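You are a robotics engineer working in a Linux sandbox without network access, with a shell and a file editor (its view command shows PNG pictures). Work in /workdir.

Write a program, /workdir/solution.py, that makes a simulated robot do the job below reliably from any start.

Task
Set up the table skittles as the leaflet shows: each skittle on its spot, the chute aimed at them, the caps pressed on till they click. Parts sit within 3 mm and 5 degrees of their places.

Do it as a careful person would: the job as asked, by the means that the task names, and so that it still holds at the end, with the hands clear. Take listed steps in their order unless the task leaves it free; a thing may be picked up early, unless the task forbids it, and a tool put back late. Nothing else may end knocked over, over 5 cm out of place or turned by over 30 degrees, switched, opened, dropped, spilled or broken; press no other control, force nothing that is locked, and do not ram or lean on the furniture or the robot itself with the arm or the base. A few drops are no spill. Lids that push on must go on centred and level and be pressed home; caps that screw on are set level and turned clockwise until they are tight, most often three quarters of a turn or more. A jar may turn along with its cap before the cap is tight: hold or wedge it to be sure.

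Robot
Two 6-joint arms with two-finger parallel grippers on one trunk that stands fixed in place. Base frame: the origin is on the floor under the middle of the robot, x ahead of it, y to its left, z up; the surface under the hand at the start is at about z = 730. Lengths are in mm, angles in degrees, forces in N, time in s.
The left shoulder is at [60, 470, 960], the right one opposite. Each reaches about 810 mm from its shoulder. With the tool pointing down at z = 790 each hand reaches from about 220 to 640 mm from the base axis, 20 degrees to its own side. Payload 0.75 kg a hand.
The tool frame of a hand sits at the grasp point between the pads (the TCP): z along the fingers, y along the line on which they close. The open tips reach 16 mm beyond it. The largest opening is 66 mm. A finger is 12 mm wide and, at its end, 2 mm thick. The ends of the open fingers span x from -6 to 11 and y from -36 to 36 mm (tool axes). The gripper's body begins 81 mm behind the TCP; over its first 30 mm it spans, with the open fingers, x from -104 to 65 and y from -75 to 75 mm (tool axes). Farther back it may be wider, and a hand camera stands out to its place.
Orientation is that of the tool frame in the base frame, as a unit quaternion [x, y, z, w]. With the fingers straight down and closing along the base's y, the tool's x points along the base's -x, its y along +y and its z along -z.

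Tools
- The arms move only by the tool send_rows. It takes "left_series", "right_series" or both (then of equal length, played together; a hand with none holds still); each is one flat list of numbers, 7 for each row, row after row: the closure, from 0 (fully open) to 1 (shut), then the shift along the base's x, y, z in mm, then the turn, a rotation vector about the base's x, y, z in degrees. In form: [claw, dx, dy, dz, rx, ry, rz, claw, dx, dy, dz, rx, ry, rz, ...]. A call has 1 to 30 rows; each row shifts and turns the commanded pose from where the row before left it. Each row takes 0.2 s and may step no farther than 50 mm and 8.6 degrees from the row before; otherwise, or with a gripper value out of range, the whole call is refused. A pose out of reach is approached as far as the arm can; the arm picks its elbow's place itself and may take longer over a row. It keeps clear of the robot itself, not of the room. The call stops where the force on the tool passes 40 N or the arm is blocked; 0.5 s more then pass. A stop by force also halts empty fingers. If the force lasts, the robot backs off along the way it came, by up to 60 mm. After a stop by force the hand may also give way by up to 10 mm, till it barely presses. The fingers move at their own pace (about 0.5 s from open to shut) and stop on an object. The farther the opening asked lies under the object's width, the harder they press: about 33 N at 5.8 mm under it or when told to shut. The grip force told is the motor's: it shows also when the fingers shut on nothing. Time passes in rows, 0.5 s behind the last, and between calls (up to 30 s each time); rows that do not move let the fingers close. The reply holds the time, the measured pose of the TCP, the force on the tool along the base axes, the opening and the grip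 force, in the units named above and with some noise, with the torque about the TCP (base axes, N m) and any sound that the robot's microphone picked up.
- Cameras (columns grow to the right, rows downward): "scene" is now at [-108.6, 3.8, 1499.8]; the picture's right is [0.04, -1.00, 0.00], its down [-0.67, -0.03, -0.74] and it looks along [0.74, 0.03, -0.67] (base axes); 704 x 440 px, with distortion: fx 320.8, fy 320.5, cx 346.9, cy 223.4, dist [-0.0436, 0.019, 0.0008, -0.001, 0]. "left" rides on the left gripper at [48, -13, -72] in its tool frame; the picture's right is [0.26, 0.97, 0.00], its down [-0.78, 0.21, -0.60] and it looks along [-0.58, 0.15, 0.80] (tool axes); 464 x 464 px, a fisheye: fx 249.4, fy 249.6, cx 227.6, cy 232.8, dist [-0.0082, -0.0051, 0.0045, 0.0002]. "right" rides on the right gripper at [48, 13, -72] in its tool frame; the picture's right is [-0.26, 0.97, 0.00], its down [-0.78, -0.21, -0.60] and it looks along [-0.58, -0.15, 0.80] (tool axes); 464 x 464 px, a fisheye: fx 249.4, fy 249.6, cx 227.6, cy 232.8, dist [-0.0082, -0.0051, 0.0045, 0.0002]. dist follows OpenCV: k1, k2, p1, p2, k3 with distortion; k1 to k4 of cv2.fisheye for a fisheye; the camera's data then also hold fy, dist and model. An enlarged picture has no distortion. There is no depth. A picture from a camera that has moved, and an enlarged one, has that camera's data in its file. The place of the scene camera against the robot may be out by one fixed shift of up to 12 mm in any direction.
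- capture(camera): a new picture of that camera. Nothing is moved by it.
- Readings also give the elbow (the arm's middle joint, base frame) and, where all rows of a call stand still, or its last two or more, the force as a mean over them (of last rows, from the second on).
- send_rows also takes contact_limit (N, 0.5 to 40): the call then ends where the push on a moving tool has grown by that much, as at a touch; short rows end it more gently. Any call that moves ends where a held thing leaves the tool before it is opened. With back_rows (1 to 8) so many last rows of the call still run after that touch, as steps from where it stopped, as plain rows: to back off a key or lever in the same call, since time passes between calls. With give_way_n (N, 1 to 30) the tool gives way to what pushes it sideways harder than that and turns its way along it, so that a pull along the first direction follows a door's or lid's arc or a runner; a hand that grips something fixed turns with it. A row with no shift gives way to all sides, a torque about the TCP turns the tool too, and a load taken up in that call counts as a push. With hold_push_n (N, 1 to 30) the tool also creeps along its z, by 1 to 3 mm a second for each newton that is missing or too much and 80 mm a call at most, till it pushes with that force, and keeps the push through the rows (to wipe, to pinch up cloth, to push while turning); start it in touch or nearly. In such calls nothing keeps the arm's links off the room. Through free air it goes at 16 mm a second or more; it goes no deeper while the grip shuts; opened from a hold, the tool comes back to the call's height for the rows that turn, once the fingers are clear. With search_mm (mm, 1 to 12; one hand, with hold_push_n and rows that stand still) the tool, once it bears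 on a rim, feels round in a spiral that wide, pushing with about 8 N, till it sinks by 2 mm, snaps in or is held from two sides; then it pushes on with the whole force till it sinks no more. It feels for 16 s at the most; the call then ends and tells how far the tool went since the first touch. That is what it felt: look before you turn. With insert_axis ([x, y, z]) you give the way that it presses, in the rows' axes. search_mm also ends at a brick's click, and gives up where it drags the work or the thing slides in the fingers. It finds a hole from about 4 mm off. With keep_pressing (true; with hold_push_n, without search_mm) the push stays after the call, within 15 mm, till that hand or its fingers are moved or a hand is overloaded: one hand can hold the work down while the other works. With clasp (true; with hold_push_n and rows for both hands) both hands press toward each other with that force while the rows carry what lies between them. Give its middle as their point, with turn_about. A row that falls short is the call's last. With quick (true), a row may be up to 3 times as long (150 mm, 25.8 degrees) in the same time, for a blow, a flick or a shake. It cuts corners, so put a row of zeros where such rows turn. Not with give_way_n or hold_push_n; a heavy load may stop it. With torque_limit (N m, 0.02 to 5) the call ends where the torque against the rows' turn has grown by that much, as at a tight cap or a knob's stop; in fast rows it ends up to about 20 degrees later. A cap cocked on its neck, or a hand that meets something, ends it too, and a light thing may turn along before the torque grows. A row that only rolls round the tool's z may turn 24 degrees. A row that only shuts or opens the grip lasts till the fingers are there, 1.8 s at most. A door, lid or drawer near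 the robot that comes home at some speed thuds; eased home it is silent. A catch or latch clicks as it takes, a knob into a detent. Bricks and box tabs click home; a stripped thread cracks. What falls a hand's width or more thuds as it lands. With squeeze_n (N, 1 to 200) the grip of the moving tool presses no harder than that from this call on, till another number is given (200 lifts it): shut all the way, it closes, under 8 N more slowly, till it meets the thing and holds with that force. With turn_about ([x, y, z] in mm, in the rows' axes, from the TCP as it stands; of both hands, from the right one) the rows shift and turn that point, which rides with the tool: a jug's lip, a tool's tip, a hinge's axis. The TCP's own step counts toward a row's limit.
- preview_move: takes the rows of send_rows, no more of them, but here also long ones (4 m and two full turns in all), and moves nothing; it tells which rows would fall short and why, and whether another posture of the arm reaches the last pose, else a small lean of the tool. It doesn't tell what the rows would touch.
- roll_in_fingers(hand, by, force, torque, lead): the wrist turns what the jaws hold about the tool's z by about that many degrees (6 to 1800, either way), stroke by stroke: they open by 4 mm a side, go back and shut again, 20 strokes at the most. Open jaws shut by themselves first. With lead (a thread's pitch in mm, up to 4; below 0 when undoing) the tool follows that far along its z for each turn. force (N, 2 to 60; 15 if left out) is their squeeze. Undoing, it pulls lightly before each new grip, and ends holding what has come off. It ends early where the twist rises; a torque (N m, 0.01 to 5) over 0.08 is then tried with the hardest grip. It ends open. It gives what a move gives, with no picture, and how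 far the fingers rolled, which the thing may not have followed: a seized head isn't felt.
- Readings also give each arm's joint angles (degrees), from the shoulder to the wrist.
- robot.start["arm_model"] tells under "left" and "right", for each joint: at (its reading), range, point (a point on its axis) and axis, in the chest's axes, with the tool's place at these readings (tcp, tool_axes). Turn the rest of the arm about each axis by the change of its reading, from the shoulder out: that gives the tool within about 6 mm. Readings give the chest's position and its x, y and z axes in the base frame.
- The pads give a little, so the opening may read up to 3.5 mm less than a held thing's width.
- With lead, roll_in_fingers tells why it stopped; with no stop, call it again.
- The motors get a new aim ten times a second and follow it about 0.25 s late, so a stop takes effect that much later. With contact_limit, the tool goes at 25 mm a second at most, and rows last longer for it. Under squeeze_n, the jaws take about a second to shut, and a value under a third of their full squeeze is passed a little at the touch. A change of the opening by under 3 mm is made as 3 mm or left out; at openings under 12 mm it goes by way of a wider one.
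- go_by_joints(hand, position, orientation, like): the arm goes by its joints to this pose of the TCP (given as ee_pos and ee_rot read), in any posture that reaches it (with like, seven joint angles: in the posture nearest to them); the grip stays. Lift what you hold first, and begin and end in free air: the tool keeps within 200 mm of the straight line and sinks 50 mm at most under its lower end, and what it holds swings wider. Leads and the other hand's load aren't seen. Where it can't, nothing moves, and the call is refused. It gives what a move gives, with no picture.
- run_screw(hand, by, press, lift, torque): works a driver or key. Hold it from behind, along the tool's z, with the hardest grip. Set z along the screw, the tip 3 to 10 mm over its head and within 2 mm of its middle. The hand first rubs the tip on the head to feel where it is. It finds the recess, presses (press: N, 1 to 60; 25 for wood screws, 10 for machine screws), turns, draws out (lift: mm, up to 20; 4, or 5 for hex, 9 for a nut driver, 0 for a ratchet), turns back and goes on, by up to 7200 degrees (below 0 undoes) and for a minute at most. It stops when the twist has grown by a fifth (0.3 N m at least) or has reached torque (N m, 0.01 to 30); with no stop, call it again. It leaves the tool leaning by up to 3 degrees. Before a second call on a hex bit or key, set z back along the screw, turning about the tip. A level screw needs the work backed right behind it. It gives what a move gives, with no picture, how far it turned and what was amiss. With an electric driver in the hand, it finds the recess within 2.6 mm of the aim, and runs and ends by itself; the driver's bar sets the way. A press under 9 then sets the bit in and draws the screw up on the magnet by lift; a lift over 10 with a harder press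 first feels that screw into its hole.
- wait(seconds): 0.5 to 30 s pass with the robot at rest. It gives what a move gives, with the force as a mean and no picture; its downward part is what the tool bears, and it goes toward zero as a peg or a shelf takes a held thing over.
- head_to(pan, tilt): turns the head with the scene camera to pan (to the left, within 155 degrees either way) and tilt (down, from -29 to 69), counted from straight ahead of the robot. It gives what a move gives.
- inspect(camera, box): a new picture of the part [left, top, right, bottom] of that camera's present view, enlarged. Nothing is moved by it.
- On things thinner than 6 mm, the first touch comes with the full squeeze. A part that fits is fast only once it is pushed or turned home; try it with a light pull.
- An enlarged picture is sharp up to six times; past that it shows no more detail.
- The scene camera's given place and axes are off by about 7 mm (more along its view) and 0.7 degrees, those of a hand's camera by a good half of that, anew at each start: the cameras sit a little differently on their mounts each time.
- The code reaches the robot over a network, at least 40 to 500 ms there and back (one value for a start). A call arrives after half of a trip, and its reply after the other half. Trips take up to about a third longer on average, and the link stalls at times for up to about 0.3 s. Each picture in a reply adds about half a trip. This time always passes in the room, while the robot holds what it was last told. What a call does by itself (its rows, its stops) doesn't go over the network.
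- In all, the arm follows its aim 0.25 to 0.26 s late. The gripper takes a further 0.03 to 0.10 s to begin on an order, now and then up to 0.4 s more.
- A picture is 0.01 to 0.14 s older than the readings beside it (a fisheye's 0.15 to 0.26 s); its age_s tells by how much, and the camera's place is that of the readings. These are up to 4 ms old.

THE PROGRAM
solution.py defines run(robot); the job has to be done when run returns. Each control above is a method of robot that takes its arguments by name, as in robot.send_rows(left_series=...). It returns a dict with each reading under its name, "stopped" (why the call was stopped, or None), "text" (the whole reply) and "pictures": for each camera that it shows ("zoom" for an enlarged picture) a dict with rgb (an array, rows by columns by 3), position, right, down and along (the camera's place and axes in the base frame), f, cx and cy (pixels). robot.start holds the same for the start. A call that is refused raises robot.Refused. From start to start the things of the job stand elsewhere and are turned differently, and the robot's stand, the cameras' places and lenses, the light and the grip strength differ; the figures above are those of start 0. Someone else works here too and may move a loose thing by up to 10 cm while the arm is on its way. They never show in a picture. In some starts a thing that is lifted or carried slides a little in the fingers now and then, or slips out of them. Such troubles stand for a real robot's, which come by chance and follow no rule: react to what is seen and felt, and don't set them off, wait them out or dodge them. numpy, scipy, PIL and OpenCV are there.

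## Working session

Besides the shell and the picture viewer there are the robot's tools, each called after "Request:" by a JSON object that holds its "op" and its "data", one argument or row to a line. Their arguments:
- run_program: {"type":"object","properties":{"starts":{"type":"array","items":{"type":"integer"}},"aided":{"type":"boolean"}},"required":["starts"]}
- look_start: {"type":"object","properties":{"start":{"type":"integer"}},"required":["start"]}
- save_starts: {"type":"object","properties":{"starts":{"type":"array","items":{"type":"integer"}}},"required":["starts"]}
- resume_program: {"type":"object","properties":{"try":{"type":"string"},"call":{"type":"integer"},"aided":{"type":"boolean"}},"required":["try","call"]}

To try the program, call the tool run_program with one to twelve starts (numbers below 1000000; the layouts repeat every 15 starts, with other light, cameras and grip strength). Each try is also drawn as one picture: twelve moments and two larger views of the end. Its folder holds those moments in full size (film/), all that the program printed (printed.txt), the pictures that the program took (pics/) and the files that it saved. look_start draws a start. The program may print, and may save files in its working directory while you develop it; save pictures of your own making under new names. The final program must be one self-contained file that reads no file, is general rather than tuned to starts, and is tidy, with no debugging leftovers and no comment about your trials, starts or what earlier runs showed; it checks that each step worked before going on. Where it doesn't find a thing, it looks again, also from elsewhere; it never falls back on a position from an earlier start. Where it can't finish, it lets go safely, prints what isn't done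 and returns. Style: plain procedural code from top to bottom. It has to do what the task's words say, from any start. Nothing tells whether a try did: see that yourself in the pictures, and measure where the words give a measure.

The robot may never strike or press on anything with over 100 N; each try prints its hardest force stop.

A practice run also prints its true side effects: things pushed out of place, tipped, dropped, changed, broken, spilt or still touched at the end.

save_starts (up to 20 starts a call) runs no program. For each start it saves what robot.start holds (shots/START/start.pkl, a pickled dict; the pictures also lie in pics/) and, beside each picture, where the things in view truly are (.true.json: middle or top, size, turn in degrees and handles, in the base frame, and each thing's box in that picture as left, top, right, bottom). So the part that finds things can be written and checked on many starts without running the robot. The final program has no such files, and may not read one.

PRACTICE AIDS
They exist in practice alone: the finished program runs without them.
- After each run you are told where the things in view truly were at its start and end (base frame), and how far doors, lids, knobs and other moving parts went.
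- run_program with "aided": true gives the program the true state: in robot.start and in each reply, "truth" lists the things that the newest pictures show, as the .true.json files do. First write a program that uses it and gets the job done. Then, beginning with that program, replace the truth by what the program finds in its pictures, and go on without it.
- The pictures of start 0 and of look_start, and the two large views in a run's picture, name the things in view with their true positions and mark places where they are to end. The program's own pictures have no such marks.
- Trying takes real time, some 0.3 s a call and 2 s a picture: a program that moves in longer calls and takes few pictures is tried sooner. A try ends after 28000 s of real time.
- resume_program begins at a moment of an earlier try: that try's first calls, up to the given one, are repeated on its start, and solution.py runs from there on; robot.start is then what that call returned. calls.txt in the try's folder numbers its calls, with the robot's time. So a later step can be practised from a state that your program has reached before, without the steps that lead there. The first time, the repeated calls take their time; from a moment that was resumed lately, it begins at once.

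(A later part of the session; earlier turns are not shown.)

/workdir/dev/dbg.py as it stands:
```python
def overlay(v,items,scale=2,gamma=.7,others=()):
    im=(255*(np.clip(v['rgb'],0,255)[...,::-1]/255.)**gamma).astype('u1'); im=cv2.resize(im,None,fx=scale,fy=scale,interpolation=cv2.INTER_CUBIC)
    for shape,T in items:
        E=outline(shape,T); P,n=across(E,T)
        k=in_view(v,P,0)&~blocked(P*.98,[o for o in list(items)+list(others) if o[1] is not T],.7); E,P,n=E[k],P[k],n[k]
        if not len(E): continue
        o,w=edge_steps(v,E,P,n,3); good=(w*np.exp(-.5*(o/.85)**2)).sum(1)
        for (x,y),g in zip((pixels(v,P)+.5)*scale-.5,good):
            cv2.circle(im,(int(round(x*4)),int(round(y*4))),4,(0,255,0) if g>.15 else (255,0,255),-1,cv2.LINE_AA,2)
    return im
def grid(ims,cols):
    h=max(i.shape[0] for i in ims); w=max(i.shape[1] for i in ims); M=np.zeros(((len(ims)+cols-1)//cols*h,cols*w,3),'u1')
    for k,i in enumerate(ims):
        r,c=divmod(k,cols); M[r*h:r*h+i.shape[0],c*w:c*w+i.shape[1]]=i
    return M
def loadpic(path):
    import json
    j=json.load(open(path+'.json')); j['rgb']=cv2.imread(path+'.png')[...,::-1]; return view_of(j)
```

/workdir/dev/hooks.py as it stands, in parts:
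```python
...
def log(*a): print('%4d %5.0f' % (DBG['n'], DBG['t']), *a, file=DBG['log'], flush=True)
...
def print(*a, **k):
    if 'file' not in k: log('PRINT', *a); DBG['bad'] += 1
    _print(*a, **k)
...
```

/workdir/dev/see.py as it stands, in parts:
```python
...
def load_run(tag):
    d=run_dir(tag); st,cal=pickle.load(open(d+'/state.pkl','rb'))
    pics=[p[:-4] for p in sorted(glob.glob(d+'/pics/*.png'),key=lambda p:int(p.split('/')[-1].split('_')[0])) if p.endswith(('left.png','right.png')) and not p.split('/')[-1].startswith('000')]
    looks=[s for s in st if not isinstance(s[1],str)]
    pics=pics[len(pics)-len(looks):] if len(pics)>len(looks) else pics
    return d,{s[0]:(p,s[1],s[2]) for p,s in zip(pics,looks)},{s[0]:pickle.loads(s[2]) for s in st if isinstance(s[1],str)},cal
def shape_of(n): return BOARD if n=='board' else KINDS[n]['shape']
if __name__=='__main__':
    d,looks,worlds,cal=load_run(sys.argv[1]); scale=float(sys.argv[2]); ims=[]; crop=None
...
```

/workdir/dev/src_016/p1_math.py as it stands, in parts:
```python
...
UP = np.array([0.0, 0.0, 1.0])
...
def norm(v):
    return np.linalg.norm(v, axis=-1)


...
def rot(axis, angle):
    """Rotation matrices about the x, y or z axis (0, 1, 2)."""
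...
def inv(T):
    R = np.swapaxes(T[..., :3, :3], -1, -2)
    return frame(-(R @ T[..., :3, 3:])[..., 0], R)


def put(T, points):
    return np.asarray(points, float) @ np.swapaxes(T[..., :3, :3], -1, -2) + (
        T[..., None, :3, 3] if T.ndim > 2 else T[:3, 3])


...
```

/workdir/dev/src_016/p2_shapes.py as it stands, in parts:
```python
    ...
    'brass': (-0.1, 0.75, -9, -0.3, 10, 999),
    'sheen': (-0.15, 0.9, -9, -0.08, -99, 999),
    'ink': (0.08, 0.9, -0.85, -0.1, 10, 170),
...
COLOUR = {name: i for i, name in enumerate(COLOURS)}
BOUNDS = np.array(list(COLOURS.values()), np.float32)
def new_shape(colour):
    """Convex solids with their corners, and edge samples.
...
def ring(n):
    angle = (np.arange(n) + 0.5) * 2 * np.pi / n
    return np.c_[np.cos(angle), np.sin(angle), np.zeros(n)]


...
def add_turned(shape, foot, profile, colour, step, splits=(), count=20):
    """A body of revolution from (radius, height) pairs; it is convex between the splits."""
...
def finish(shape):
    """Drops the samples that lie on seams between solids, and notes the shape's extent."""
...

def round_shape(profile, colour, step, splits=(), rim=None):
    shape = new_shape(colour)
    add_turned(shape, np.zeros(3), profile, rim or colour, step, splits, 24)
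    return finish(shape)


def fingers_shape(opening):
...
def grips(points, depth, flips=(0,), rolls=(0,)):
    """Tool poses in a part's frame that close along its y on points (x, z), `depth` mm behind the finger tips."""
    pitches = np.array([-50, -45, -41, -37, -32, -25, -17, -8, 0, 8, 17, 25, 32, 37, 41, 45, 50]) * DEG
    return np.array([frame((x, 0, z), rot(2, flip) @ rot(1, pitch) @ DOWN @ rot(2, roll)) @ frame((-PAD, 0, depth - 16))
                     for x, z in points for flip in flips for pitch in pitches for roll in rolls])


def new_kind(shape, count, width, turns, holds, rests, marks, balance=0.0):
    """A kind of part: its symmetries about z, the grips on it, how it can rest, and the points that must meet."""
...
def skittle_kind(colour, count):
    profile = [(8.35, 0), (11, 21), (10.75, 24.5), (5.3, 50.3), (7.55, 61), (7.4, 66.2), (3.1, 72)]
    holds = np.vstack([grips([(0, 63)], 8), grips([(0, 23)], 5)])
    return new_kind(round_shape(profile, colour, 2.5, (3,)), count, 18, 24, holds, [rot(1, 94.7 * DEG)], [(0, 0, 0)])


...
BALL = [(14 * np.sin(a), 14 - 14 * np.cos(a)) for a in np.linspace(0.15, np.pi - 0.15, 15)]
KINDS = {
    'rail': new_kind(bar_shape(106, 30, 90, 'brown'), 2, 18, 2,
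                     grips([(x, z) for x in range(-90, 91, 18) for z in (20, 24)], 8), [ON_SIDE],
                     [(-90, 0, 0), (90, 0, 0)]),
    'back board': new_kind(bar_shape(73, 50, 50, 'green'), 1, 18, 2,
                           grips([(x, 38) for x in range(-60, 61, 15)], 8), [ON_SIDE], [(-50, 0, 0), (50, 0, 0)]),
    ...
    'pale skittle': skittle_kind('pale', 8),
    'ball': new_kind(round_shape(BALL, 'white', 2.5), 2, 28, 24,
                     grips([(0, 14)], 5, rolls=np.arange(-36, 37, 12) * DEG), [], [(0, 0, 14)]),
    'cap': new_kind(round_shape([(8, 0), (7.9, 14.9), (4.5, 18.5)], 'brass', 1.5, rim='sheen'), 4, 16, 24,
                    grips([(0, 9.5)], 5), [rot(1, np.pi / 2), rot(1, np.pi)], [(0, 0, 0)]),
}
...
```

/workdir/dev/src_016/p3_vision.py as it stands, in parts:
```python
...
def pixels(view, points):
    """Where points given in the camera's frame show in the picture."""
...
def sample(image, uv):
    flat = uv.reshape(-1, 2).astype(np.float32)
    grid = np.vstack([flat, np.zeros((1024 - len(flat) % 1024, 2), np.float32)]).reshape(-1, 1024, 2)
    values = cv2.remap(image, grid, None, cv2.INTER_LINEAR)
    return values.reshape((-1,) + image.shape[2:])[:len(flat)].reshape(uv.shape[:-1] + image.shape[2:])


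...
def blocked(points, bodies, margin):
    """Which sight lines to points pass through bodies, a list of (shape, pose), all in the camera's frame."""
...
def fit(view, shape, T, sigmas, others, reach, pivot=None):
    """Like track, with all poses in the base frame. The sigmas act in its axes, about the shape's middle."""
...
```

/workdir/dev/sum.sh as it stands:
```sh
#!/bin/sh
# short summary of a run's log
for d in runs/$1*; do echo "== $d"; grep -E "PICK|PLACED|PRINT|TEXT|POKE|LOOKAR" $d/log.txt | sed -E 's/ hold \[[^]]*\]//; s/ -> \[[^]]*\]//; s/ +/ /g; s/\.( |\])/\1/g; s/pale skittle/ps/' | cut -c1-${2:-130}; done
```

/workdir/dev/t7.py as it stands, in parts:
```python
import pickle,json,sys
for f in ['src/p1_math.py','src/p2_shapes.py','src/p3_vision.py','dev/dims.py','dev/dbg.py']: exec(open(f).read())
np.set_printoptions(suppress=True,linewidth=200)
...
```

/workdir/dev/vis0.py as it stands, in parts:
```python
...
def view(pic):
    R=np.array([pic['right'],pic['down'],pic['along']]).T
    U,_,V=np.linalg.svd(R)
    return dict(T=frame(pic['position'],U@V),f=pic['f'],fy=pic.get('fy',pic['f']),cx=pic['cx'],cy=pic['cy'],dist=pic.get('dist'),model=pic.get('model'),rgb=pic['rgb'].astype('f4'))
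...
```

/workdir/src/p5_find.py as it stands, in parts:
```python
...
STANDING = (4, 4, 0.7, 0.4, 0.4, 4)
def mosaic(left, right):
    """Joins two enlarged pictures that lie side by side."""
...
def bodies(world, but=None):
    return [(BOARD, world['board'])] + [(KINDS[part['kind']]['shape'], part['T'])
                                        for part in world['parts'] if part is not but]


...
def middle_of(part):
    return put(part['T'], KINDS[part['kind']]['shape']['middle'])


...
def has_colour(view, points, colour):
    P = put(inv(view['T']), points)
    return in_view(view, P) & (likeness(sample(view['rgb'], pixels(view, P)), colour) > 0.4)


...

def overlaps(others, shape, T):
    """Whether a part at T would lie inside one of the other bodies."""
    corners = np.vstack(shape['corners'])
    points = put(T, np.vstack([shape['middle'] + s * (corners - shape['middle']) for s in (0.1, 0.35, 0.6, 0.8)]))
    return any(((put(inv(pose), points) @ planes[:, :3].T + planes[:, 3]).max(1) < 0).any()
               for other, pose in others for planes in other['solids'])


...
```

```bash
cd /workdir && export OMP_NUM_THREADS=1 OPENBLAS_NUM_THREADS=1 && cat dev/load.py && dev/sum.sh 020_start6 110 && python dev/see.py 020_start6 2 112,150,352,390 172 180 257 306 316
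```

```text
import pickle,glob,time,sys,json
for f in sorted(glob.glob('src/p*.py'))+['dev/dbg.py']: exec(compile(open(f).read(),f,'exec'))
np.set_printoptions(suppress=True,linewidth=200,precision=2)
== runs/020_start6
 74 244 PICK rail right [ 650.8 -184.3 745 ] tilt 16 tip 14 q [ 22 66 39 6 59 100] True
 77 256 PRINT the rail is not where it was seen
 82 271 PICK rail right [ 603.6 -116.2 744.7] tilt 22 tip 14 q [29 62 48 15 52 98] True
 113 326 PLACED rail [-0 -0.6 -0.1] yaw 0.1
 118 336 PICK rail left [648.6 67.7 745 ] tilt 38 tip 30 q [-28 67 44 -18 36 87] False
 137 386 PICK rail right [399.7 -45.3 763 ] tilt 8 tip 0 q [ 48 48 70 9 58 105] True
 162 427 PLACED rail [-1.3 0.5 -0 ] yaw 0.3
 167 438 PICK cap right [ 517 -358.8 739.2] tilt 8 tip 0 q [ 16 37 98 -9 38 -126] True
 172 451 PRINT the cap is not where it was seen
 177 467 PICK cap right [291.3 55.4 757.2] tilt 8 tip -0 q [63 58 53 9 68 91] True
 180 480 PRINT the cap is not where it was seen
 185 495 PICK cap right [487.7 -46.6 757.3] tilt 8 tip 0 q [ 48 64 39 -8 74 -99] True
 188 508 PRINT the cap is not where it was seen
 193 524 PICK cap right [310.6 23 757.3] tilt 8 tip 0 q [ 62 48 73 5 51 150] True
 196 538 PRINT the cap is not where it was seen
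 201 554 PICK cap right [295.7 43.8 757.2] tilt 17 tip -0 q [ 60 50 71 19 51 110] True
 204 568 PRINT the cap is not where it was seen
 209 583 PICK cap right [ 373.2 -355.1 739.2] tilt 8 tip 0 q [ 22 27 119 -5 40 -18] True
 235 631 POKE
 245 644 TEXT ['heard: snap'] None
 247 647 PLACED cap [-0 -1.2 0 ] yaw -0.0
 252 660 PICK cap right [ 522 -409.3 739.2] tilt 8 tip 0 q [ 5 36 101 6 35 152] True
 257 673 PRINT the cap is not where it was seen
 262 684 PICK cap right [ 516.8 -358.2 739 ] tilt 17 tip -0 q [ 21 38 100 -26 37 -93] True
 286 731 POKE
 296 744 TEXT ['heard: snap'] None
 298 747 PLACED cap [ 0.4 -0 0 ] yaw 0.0
 303 757 PICK cap right [ 517.7 -467 739.2] tilt 8 tip 0 q [ -2 35 103 7 34 143] True
 306 768 PRINT the cap is not where it was seen
 311 778 PICK cap right [ 521.8 -409 739.1] tilt 8 tip 0 q [ 9 36 101 -6 34 -151] True
 316 792 PRINT the cap is not where it was seen
 321 806 PRINT no cap is within reach
 323 806 PRINT no cap is within reach
 325 806 PRINT no cap is within reach
 327 806 PRINT no cap is within reach
 329 806 PRINT no cap is within reach
 331 806 PRINT no cap is within reach
```

View /workdir/v/see.jpg

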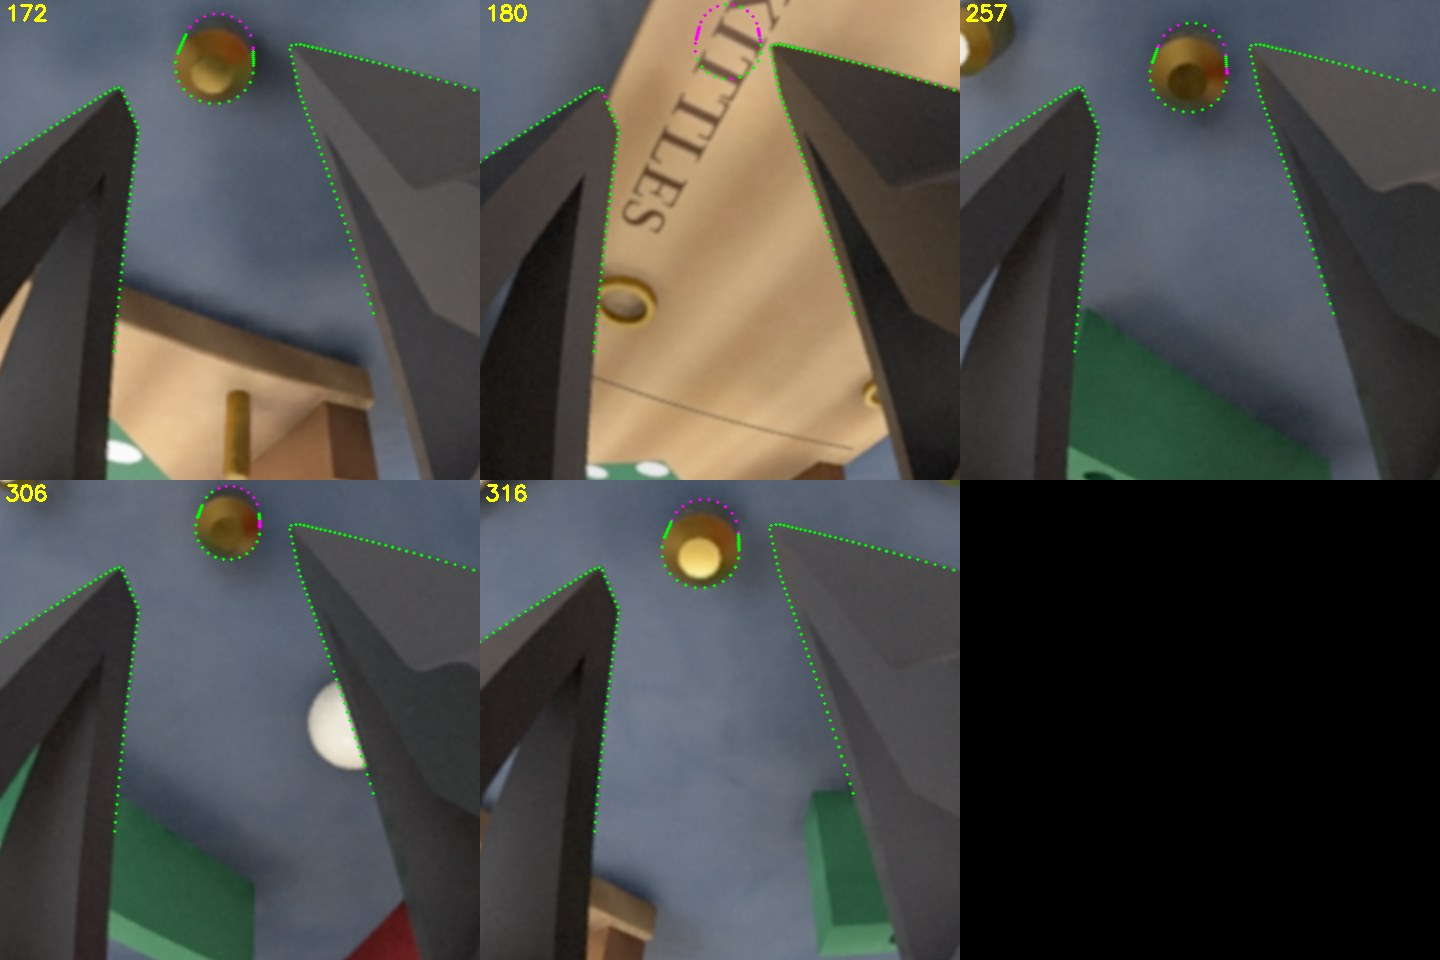

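```bash
cd /workdir && cat dev/dbg.py; ls runs/020_start6 runs/020_start6/film; ls runs/020_start6/pics | head -80 | tr '\n' ' '
```

```text
def overlay(v,items,scale=2,gamma=.7,others=()):
    im=(255*(np.clip(v['rgb'],0,255)[...,::-1]/255.)**gamma).astype('u1'); im=cv2.resize(im,None,fx=scale,fy=scale,interpolation=cv2.INTER_CUBIC)
    for shape,T in items:
        E=outline(shape,T); P,n=across(E,T)
        k=in_view(v,P,0)&~blocked(P*.98,[o for o in list(items)+list(others) if o[1] is not T],.7); E,P,n=E[k],P[k],n[k]
        if not len(E): continue
        o,w=edge_steps(v,E,P,n,3); good=(w*np.exp(-.5*(o/.85)**2)).sum(1)
        for (x,y),g in zip((pixels(v,P)+.5)*scale-.5,good):
            cv2.circle(im,(int(round(x*4)),int(round(y*4))),4,(0,255,0) if g>.15 else (255,0,255),-1,cv2.LINE_AA,2)
    return im
def grid(ims,cols):
    h=max(i.shape[0] for i in ims); w=max(i.shape[1] for i in ims); M=np.zeros(((len(ims)+cols-1)//cols*h,cols*w,3),'u1')
    for k,i in enumerate(ims):
        r,c=divmod(k,cols); M[r*h:r*h+i.shape[0],c*w:c*w+i.shape[1]]=i
    return M
def loadpic(path):
    import json
    j=json.load(open(path+'.json')); j['rgb']=cv2.imread(path+'.png')[...,::-1]; return view_of(j)
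runs/020_start6:
calls.txt
film
film.png
log.txt
pics
printed.txt
solution.py
state.pkl

runs/020_start6/film:
00_0s.png
01_44s.png
02_76s.png
03_112s.png
04_144s.png
05_193s.png
06_266s.png
07_345s.png
08_437s.png
09_548s.png
10_680s.png
11_813s.png
000_left.json 000_left.png 000_right.json 000_right.png 000_scene.json 000_scene.png 005_scene.json 005_scene.png 006_zoom.json 006_zoom.png 007_zoom.json 007_zoom.png 008_zoom.json 008_zoom.png 009_zoom.json 009_zoom.png 013_left.json 013_left.png 017_left.json 017_left.png 021_left.json 021_left.png 025_left.json 025_left.png 030_left.json 030_left.png 034_left.json 034_left.png 038_left.json 038_left.png 042_left.json 042_left.png 045_left.json 045_left.png 049_left.json 049_left.png 053_zoom.json 053_zoom.png 054_zoom.json 054_zoom.png 058_right.json 058_right.png 062_right.json 062_right.png 066_right.json 066_right.png 070_right.json 070_right.png 074_right.json 074_right.png 077_right.json 077_right.png 081_right.json 081_right.png 083_right.json 083_right.png 088_right.json 088_right.png 091_right.json 091_right.png 095_zoom.json 095_zoom.png 096_zoom.json 096_zoom.png 100_right.json 100_right.png 105_zoom.json 105_zoom.png 106_zoom.json 106_zoom.png 110_right.json 110_right.png 112_right.json 112_right.png 120_right.json 120_right.png 124_right.json 124_right.png 126_right.json 126_right.png 
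```

```bash
cd /workdir && export OMP_NUM_THREADS=1 OPENBLAS_NUM_THREADS=1 && cat dev/t21.py; cat > dev/t23.py <<'EOF'
# gallery of cap looks at picking
import sys
sys.argv=sys.argv[:1]+sys.argv[1:]
exec(open('dev/see.py').read().split("if __name__")[0])
ims=[]; data=[]
for tag in sys.argv[1:]:
    d,looks,worlds,cal=load_run(tag)
    for n,(p,T,items) in sorted(looks.items()):
        caps=[it for it in items[1:] if it[0]=='cap']
        if not caps or items[0][1]<25 or any(it[0]=='board' for it in items[1:]): continue
        v=loadpic(p); it=caps[0]
        data.append((tag,n,p,T,items[0],it))
        uv=pixels(v,put(it[2],KINDS['cap']['shape']['middle'])); x,y=(uv-32).astype(int)
        if x<0 or y<0: continue
        im=cv2.imread(p+'.png')[y:y+64,x:x+64]; im=(255*(im/255.)**.7).astype('u1'); im=cv2.resize(im,None,fx=2.4,fy=2.4,interpolation=cv2.INTER_CUBIC)
        cv2.putText(im,tag[-1]+':'+str(n),(2,12),0,.45,(0,255,255),1); ims.append(im)
pickle.dump(data,open('dev/caplooks.pkl','wb'))
cv2.imwrite('v/see.jpg',grid(ims,12),[1,90]); print(len(ims))
EOF
python dev/t23.py 019_start1 019_start2 020_start3 020_start4 020_start5 020_start6 020_start7 020_start8
```

```text
# refit logged looks with the present models
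import sys; argv=sys.argv; sys.argv=argv[:1]; __name__='x'; exec(open('dev/see.py').read())
d,looks,worlds,cal=load_run(argv[1]); kind=argv[2]; shape=KINDS[kind]['shape']
for n,(p,T,items) in looks.items():
    its=[it for it in items[1:] if it[0]==kind]
    if not its: continue
    v=loadpic(p); fg=(fingers_shape(items[0][1]),items[0][2]); T0=its[0][1]
    held=items[0][1]<KINDS[kind]['width']+3
    pr=spread(np.array([1,.5,1,1.2,1.2,.8]),inv(T0)@fg[1]@PINCH) if held else spread((5,5,.7,.3,.3,3))
    f=track(v,shape,T0,pr,[fg],5); ch=untwist(inv(T0)@f['T'])
    print(n,'held' if held else 'free','%.2f %.2f'%(f['share'],f['sight']),ch[:3].round(1),(ch[3:]/DEG).round(1),'%.1f'%(ch@np.linalg.solve(pr,ch)))
86
```

View /workdir/v/see.jpg

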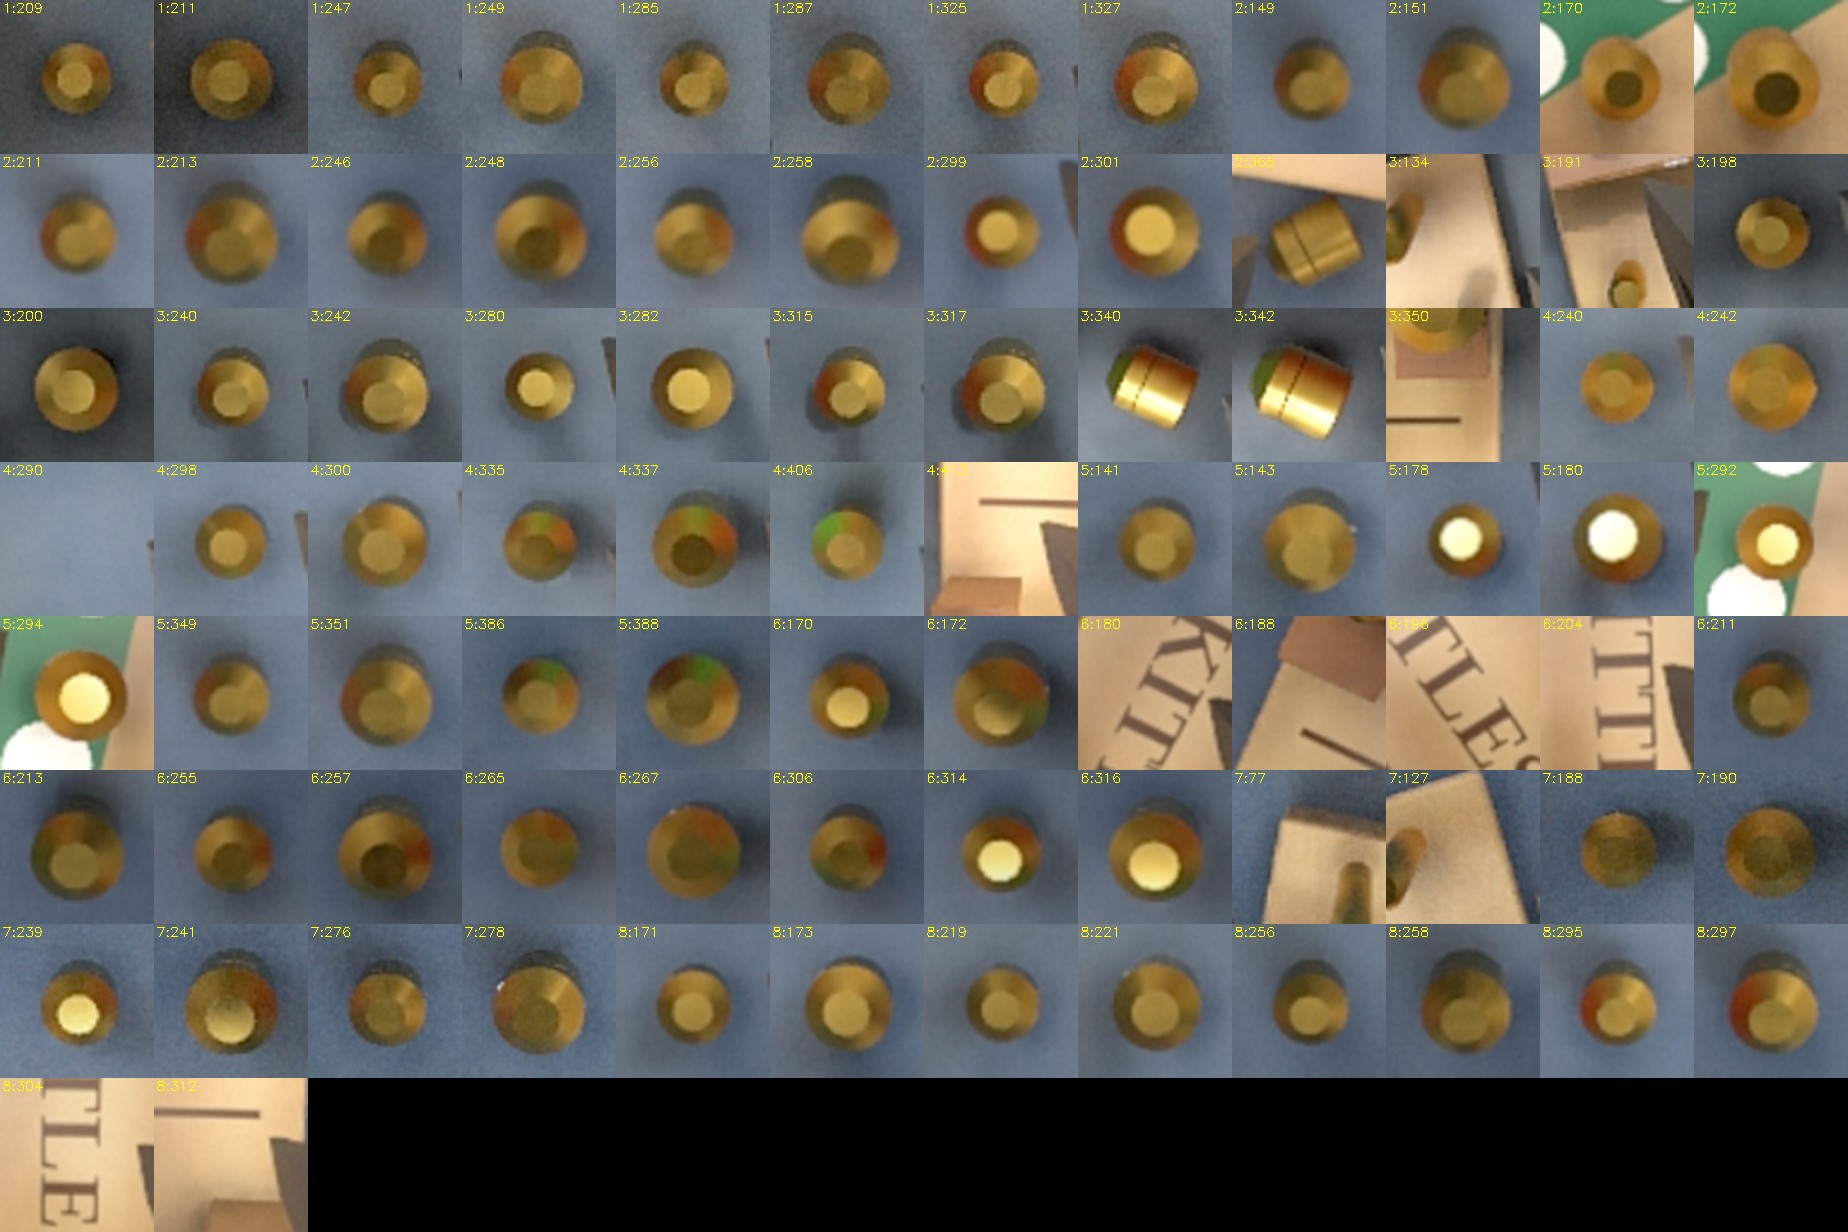

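```bash
cd /workdir && export OMP_NUM_THREADS=1 OPENBLAS_NUM_THREADS=1 && cat > dev/t24.py <<'EOF'
exec(open('dev/see.py').read().split("if __name__")[0])
data=pickle.load(open('dev/caplooks.pkl','rb'))
ghost={'3:134','3:191','3:350','4:290','4:413','6:180','6:188','6:196','6:204','7:77','7:127','8:304','8:312'}
def model(crease,foot,top=False):
    shape=new_shape('brass')
    add_turned(shape,np.zeros(3),[(8, 0), (7.9, 14.9), (4.5, 18.5)],'sheen',1.5,(),24)
    E=shape['edges']
    if crease: E[24:48,17]=1
    if top: E[48:,17]=1
    if foot>1: E=np.vstack([E[:24:foot],E[24:]])
    shape['edges']=E
    return finish(shape)
for name,shape in dict(old=model(0,1),crease=model(1,1),c3=model(1,3),c3top=model(1,3,True)).items():
    R=[];G=[];D=[]; prev=None
    for tag,n,p,T,fing,it in data:
        v=loadpic(p); v['T']=T; fg=(fingers_shape(fing[1]),T@fing[2]); key=tag[-1]+':'+str(n)
        f=fit(v,shape,T@it[1],(5,5,.7,.3,.3,3),[fg],11)
        f=fit(v,shape,f['T'],(5,5,.7,.3,.3,3),[fg],5)
        (G if key in ghost else R).append((round(float(f['share']),2),key))
        if key not in ghost:
            if prev and prev[0]==n-2: D.append(norm((f['T']-prev[1])[:2,3]))
            prev=(n,f['T'])
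    print(name,'real',sorted(R)[:9],'med',np.median([r[0] for r in R])); print('   ghost',sorted(G)[::-1][:6],'diff',np.round(np.percentile(D,[50,90,100]),2))
EOF
python dev/t24.py
```

```text
old real [(0.63, '4:406'), (0.71, '6:306'), (0.75, '6:172'), (0.76, '8:297'), (0.78, '3:342'), (0.78, '6:257'), (0.78, '6:316'), (0.79, '7:241'), (0.8, '2:248')] med 0.96
   ghost [(0.76, '6:204'), (0.76, '3:191'), (0.7, '7:77'), (0.59, '3:134'), (0.55, '6:180'), (0.55, '3:350')] diff [0.28 0.45 1.25]
crease real [(0.64, '4:406'), (0.73, '6:306'), (0.76, '2:365'), (0.76, '6:257'), (0.77, '3:342'), (0.78, '8:297'), (0.79, '6:172'), (0.8, '6:316'), (0.8, '7:241')] med 0.95
   ghost [(0.77, '3:191'), (0.73, '6:204'), (0.68, '7:77'), (0.61, '6:180'), (0.58, '8:304'), (0.56, '3:134')] diff [0.28 0.61 1.18]
c3 real [(0.67, '4:406'), (0.75, '8:297'), (0.76, '3:342'), (0.77, '6:306'), (0.84, '3:340'), (0.84, '6:257'), (0.86, '2:365'), (0.89, '2:256'), (0.89, '2:258')] med 0.96
   ghost [(0.79, '6:204'), (0.77, '3:191'), (0.67, '7:77'), (0.61, '3:134'), (0.58, '8:304'), (0.54, '6:196')] diff [0.27 0.62 1.32]
c3top real [(0.7, '2:365'), (0.75, '3:342'), (0.76, '4:406'), (0.77, '3:340'), (0.79, '8:297'), (0.81, '6:306'), (0.84, '2:256'), (0.84, '6:267'), (0.85, '5:143')] med 0.94
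   ghost [(0.63, '6:204'), (0.55, '3:191'), (0.53, '8:304'), (0.52, '6:196'), (0.48, '7:77'), (0.46, '3:350')] diff [0.27 0.68 1.22]
```

```bash
cd /workdir && export OMP_NUM_THREADS=1 OPENBLAS_NUM_THREADS=1 && cat > dev/t25.py <<'EOF'
exec(open('dev/t24.py').read().split("for name,shape")[0])
BOUNDS[COLOUR['sheen']]=(-0.5,1.5,-9,0.0,-99,999)
shape=model(1,3,True)
out=[]
for tag,n,p,T,fing,it in data:
    v=loadpic(p); v['T']=T; fg=(fingers_shape(fing[1]),T@fing[2]); key=tag[-1]+':'+str(n)
    f=fit(v,shape,T@it[1],(5,5,.7,.3,.3,3),[fg],11)
    f=fit(v,shape,f['T'],(5,5,.7,.3,.3,3),[fg],5)
    pts=put(inv(T)@f['T'],np.vstack([ring(12)*r+UP*15 for r in (2,4,6)]))
    c=np.log(sample(v['rgb'],pixels(v,pts))+6); 
    out.append((key in ghost,key,f['share'],*np.percentile(c[:,2]-c[:,1],[25,50,75]),*np.percentile(c[:,0]-c[:,1],[25,50,75])))
for g in (True,False):
    A=[o for o in out if o[0]==g]
    if g:
        for o in A: print(o[1],np.round(o[2:],2))
    else:
        X=np.array([o[2:] for o in A]); print(X.min(0),X.max(0),np.median(X,0)); print(sorted((round(o[2],2),o[1]) for o in A)[:8]); print(sorted((round(o[4],2),o[1]) for o in A)[-8:])
EOF
python dev/t25.py
```

```text
3:134 [ 0.45 -0.32 -0.32 -0.3   0.2   0.22  0.24]
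3:191 [ 0.57 -0.4  -0.39 -0.38  0.23  0.24  0.25]
3:350 [ 0.46 -0.52 -0.51 -0.5   0.28  0.32  0.34]
4:290 [ 0.    0.13  0.13  0.14 -0.15 -0.15 -0.14]
4:413 [ 0.23 -0.37 -0.36 -0.34  0.1   0.14  0.2 ]
6:180 [ 0.45 -0.37 -0.35 -0.33  0.24  0.25  0.28]
6:188 [ 0.27 -0.43 -0.42 -0.4   0.24  0.25  0.26]
6:196 [ 0.52 -0.41 -0.39 -0.38  0.24  0.24  0.26]
6:204 [ 0.63 -0.36 -0.34 -0.32  0.23  0.24  0.25]
7:77 [ 0.48 -0.41 -0.4  -0.39  0.22  0.22  0.23]
7:127 [ 0.29 -0.46 -0.42 -0.39  0.24  0.27  0.28]
8:304 [ 0.53 -0.35 -0.34 -0.33  0.17  0.18  0.2 ]
8:312 [ 0.21 -0.38 -0.38 -0.38  0.21  0.22  0.22]
[ 0.72 -1.47 -1.32 -1.19  0.    0.06  0.27] [ 1.   -0.91 -0.28 -0.12  0.35  0.39  0.49] [ 0.94 -1.1  -1.01 -0.96  0.27  0.29  0.35]
[(np.float64(0.72), '2:365'), (np.float64(0.75), '3:342'), (np.float64(0.76), '3:340'), (np.float64(0.84), '6:267'), (np.float64(0.87), '2:256'), (np.float64(0.87), '4:242'), (np.float64(0.87), '6:172'), (np.float64(0.87), '6:265')]
[(np.float64(-0.94), '7:241'), (np.float64(-0.93), '6:316'), (np.float64(-0.84), '7:239'), (np.float64(-0.77), '6:314'), (np.float64(-0.72), '5:294'), (np.float64(-0.66), '5:292'), (np.float64(-0.42), '5:178'), (np.float64(-0.28), '5:180')]
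```

```bash
cd /workdir && export OMP_NUM_THREADS=1 OPENBLAS_NUM_THREADS=1 && cat dev/t14.py dev/sv.py; cat > dev/t26.py <<'EOF'
exec(open('dev/see.py').read().split("if __name__")[0])
def scene_views(d):
    z=sorted(glob.glob(d+'/pics/*_zoom.png'),key=lambda p:int(p.split('/')[-1].split('_')[0]))
    return [(a[:-4],b[:-4]) for a,b in zip(z[::2],z[1::2])]
if __name__=='__main__':
  ims=[]
  for tag in sys.argv[1:]:
    d,looks,worlds,cal=load_run(tag); pairs=scene_views(d)[-len(worlds):]; seen=[]
    for (n,w),(a,b) in zip(sorted(worlds.items()),pairs):
        v=None
        for part in w['parts']:
            if part['kind']!='cap' or any(norm(middle_of(part)-s)<6 for s in seen): continue
            seen.append(middle_of(part))
            if v is None: v=mosaic(loadpic(a),loadpic(b)); v['T']=w['level']@v['T']
            shape=KINDS['cap']['shape']; C=np.vstack(shape['corners'])
            pts=put(inv(v['T'])@part['T'],shape['middle']+.7*(C-shape['middle']))
            c=np.log(sample(v['rgb'],pixels(v,pts))+6); bg=c[:,2]-c[:,1]
            x,y=(pixels(v,pts.mean(0))-20).astype(int)
            im=v['rgb'][max(y,0):y+40,max(x,0):x+40,::-1]; im=(255*(im/255.)**.7).astype('u1'); im=cv2.resize(im,None,fx=3.5,fy=3.5,interpolation=cv2.INTER_CUBIC)
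            cv2.putText(im,tag[-1]+':'+str(n),(2,12),0,.45,(0,255,255),1); cv2.putText(im,'%.2f %.2f'%(np.percentile(bg,25),np.median(bg)),(2,135),0,.45,(0,255,255),1); ims.append(im)
  cv2.imwrite('v/see.jpg',grid(ims,13),[1,90]); print(len(ims))
EOF
python dev/t26.py 019_start1 019_start2 020_start3 020_start4 020_start5 020_start6 020_start7 020_start8
```

```text
exec(open('dev/load.py').read()); exec(open('dev/sv.py').read())
NAMES={'side rail':'rail','green back board':'back board','red chute':'chute','cream ball':'ball'}
for s in map(int,sys.argv[1:]):
    v,truth=survey_data(s); t0=time.time()
    f=search_board(v)
    B=frame([*f['T'][:2,3],DECK],rot(2,heading(f['T']))); v['T']=B@inv(f['T'])@v['T']
    world=dict(board=B,parts=[],refuted=[])
    search_missing(v,world,PLACES,((0, 0.88), (0, 0.74), (1, 0.74), (2, 0.74), (3, 0.74))); dt=time.time()-t0
    A=[];Bp=[];miss=[]
    for t in truth[1:]:
        k=NAMES.get(t['name'],t['name']); c=[put(p['T'],KINDS[k]['shape']['middle']) for p in world['parts'] if p['kind']==k]
        c=min(c,key=lambda c:norm(c-t['centre']),default=np.zeros(3))
        if norm(c-t['centre'])<35: A.append(c[:2]);Bp.append(t['centre'][:2])
        else: miss.append(k)
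    A=np.array(A);Bp=np.array(Bp); M=np.linalg.lstsq(np.c_[A,np.ones(len(A))],Bp,rcond=None)[0]; res=norm(np.c_[A,np.ones(len(A))]@M-Bp)
    sh=[fit(v,KINDS[p['kind']]['shape'],p['T'],STANDING,bodies(world,p),3)['share'] for p in world['parts']]
    print(s,'t %.0f board %.2f'%(dt,f['share']),'miss',miss,[k for k in KINDS if missing(world,k)],'shift',(A-Bp).mean(0),'raw dev %.1f affine res %.1f'%(norm(A-Bp-(A-Bp).mean(0)).max(),res.max()),'minshare %.2f'%min(sh),[p['T'][:2,3].round().astype(int).tolist() for p in world['parts'] if p['kind']=='cap'],flush=True)
    world['clutter'],world['top']=clutter(v,world)
    pickle.dump((v,world),open(f'dev/w{s}.pkl','wb'))
def survey_data(s):
    L=pickle.load(open(glob.glob(f'runs/01[01]_start{s}/log.pkl')[0],'rb')); t=[view_of(p) for p in L['tiles']]
    return mosaic(*t),L['truth']
80
```

View /workdir/v/see.jpg

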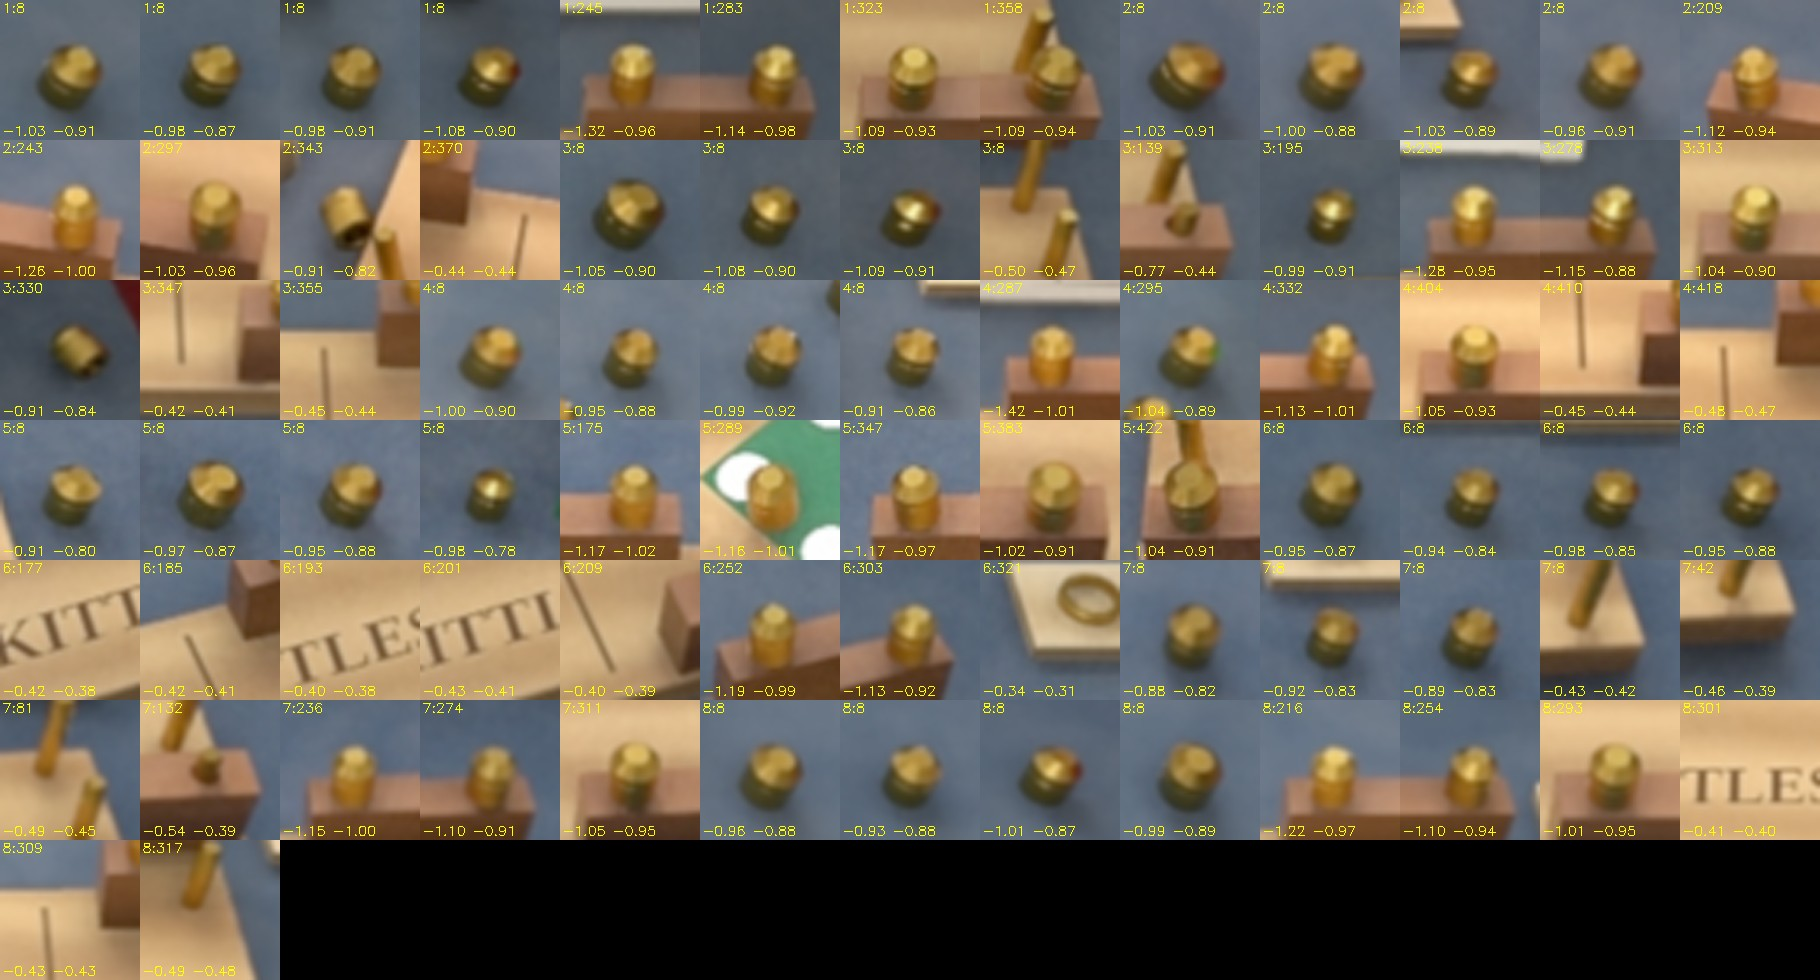

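```bash
cd /workdir && export OMP_NUM_THREADS=1 OPENBLAS_NUM_THREADS=1 && python - <<'EOF'
import re
def sub(f,a,b,n=1):
    s=open(f).read(); assert s.count(a)>=1,(f,a); open(f,'w').write(s.replace(a,b))
sub('src/p2_shapes.py',"""    'sheen': (-0.15, 0.9, -9, -0.08, -99, 999),""","""    'gold': (-0.3, 1.0, -9, -0.63, 10, 999),
    'sheen': (-0.5, 1.5, -9, 0.0, -99, 999),""")
sub('src/p2_shapes.py',"""def round_shape(profile, colour, step, splits=(), rim=None):
    shape = new_shape(colour)
    add_turned(shape, np.zeros(3), profile, rim or colour, step, splits, 24)
    return finish(shape)
""","""def round_shape(profile, colour, splits=()):
    shape = new_shape(colour)
    add_turned(shape, np.zeros(3), profile, colour, 2.5, splits, 24)
    return finish(shape)


def cap_shape():
    \"\"\"A cap's wall mirrors the table, so its upper rims tell more than its foot.\"\"\"
    shape = new_shape('gold')
    add_turned(shape, np.zeros(3), [(8, 0), (7.9, 14.9), (4.5, 18.5)], 'sheen', 1.5, count=24)
    shape['edges'][24:, 17] = True
    shape['edges'] = np.vstack([shape['edges'][:24:3], shape['edges'][24:]])
    return finish(shape)
""")
sub('src/p2_shapes.py',"round_shape(profile, colour, 2.5, (3,))","round_shape(profile, colour, (3,))")
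sub('src/p2_shapes.py',"round_shape(BALL, 'white', 2.5)","round_shape(BALL, 'white')")
sub('src/p2_shapes.py',"""new_kind(round_shape([(8, 0), (7.9, 14.9), (4.5, 18.5)], 'brass', 1.5, rim='sheen'), 4, 16, 24,
                    grips([(0, 9.5)], 5), [rot(1, np.pi / 2), rot(1, np.pi)], [(0, 0, 0)]),""","""new_kind(cap_shape(), 4, 16, 24, grips([(0, 9.5)], 5), [rot(1, np.pi / 2), rot(1, np.pi)], [(0, 0, 0)]),""")
sub('src/p5_find.py',"""def overlaps(others, shape, T):
    \"\"\"Whether a part at T would lie inside one of the other bodies.\"\"\"
    corners = np.vstack(shape['corners'])
    points = put(T, np.vstack([shape['middle'] + s * (corners - shape['middle']) for s in (0.1, 0.35, 0.6, 0.8)]))
""","""def inner_points(shape, T, scales):
    return put(T, np.vstack([corners.mean(0) + s * (corners - corners.mean(0)) for corners in shape['corners'] for s in scales]))


def shows_colour(view, shape, T, others):
    \"\"\"Whether what is in sight of a part at T has the part's colour.\"\"\"
    to_camera, points = inv(view['T']), inner_points(shape, T, (0.5, 0.75))
    points = points[~blocked(put(to_camera, points), [(other, to_camera @ pose) for other, pose in others], 0.5)]
    return has_colour(view, points, shape['colour']).sum() > 0.3 * len(points)


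def overlaps(others, shape, T):
    \"\"\"Whether a part at T would lie inside one of the other bodies.\"\"\"
    points = inner_points(shape, T, (0.1, 0.35, 0.6, 0.8))
""")
EOF
cat > dev/t27.py <<'EOF'
exec(open('dev/t26.py').read().split("if __name__=='__main__'")[0])
def fill(view,shape,T,others):
    to_camera, points = inv(view['T']), inner_points(shape, T, (0.5, 0.75))
    points = points[~blocked(put(to_camera, points), [(other, to_camera @ pose) for other, pose in others], 0.5)]
    return has_colour(view, points, shape['colour']).mean() if len(points) else -1
res={}
for tag in sys.argv[1:]:
    d,looks,worlds,cal=load_run(tag); pairs=scene_views(d)[-len(worlds):]; seen=[]
    for (n,w),(a,b) in zip(sorted(worlds.items()),pairs):
        v=None
        for part in w['parts']:
            if any(norm(middle_of(part)-s)<6 for s in seen): continue
            seen.append(middle_of(part))
            if v is None: v=mosaic(loadpic(a),loadpic(b)); v['T']=w['level']@v['T']
            shape=KINDS[part['kind']]['shape']
            f=fit(v,shape,part['T'],STANDING,bodies(w,part),5)
            res.setdefault(part['kind'],[]).append((round(float(fill(v,shape,f['T'],bodies(w,part))),2),round(float(f['share']),2),tag[-1]+':'+str(n)))
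for k,r in res.items():
    print(k,len(r),sorted(r)[:32 if k=='cap' else 5]); 
    if k=='cap': print(sorted((x[1],x[2]) for x in r if x[0]>.3)[:15])
EOF
python dev/t27.py 019_start1 019_start2 020_start3 020_start4 020_start5 020_start6 020_start7 020_start8
```

```text
rail 34 [(0.94, 0.83, '1:206'), (1.0, 0.93, '2:147'), (1.0, 0.95, '4:8'), (1.0, 0.95, '6:8'), (1.0, 0.96, '4:8')]
back board 13 [(0.8, 0.8, '5:487'), (0.87, 0.79, '2:427'), (0.93, 0.99, '4:504'), (1.0, 0.95, '1:8'), (1.0, 0.97, '3:549')]
chute 15 [(1.0, 0.91, '6:8'), (1.0, 0.93, '2:479'), (1.0, 0.93, '7:405'), (1.0, 0.94, '4:475'), (1.0, 0.94, '7:8')]
red skittle 12 [(1.0, 0.95, '5:673'), (1.0, 0.98, '1:614'), (1.0, 0.99, '8:590'), (1.0, 1.0, '1:8'), (1.0, 1.0, '2:8')]
pale skittle 103 [(0.96, 0.92, '3:8'), (0.96, 0.96, '5:620'), (0.97, 0.99, '4:8'), (0.97, 1.0, '3:566'), (0.98, 0.99, '5:565')]
ball 22 [(0.98, 0.81, '5:941'), (0.99, 0.94, '8:780'), (1.0, 0.96, '8:808'), (1.0, 0.98, '7:8'), (1.0, 1.0, '1:8')]
cap 80 [(0.0, 0.0, '3:139'), (0.0, 0.0, '7:132'), (0.0, 0.49, '3:347'), (0.0, 0.52, '7:42'), (0.0, 0.57, '4:410'), (0.0, 0.61, '3:355'), (0.0, 0.62, '8:309'), (0.0, 0.64, '6:193'), (0.0, 0.66, '4:418'), (0.0, 0.67, '6:185'), (0.0, 0.68, '8:301'), (0.0, 0.72, '7:8'), (0.0, 0.73, '6:209'), (0.0, 0.76, '2:370'), (0.0, 0.76, '7:81'), (0.0, 0.77, '6:201'), (0.0, 0.78, '6:321'), (0.0, 0.81, '3:8'), (0.0, 0.86, '6:177'), (0.12, 0.66, '8:317'), (0.75, 0.69, '5:8'), (0.82, 0.84, '3:330'), (0.83, 0.64, '3:195'), (0.83, 0.84, '3:8'), (0.88, 0.91, '3:278'), (0.88, 0.92, '7:8'), (0.88, 0.96, '7:8'), (0.9, 0.96, '5:8'), (0.9, 1.0, '8:8'), (0.92, 0.92, '7:8'), (0.92, 0.93, '6:8'), (0.92, 0.93, '8:8')]
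[(0.64, '3:195'), (0.69, '5:8'), (0.78, '2:343'), (0.84, '3:330'), (0.84, '3:8'), (0.87, '6:8'), (0.88, '1:283'), (0.9, '8:216'), (0.91, '3:278'), (0.91, '6:8'), (0.92, '1:245'), (0.92, '1:8'), (0.92, '3:238'), (0.92, '5:8'), (0.92, '7:8')]
```

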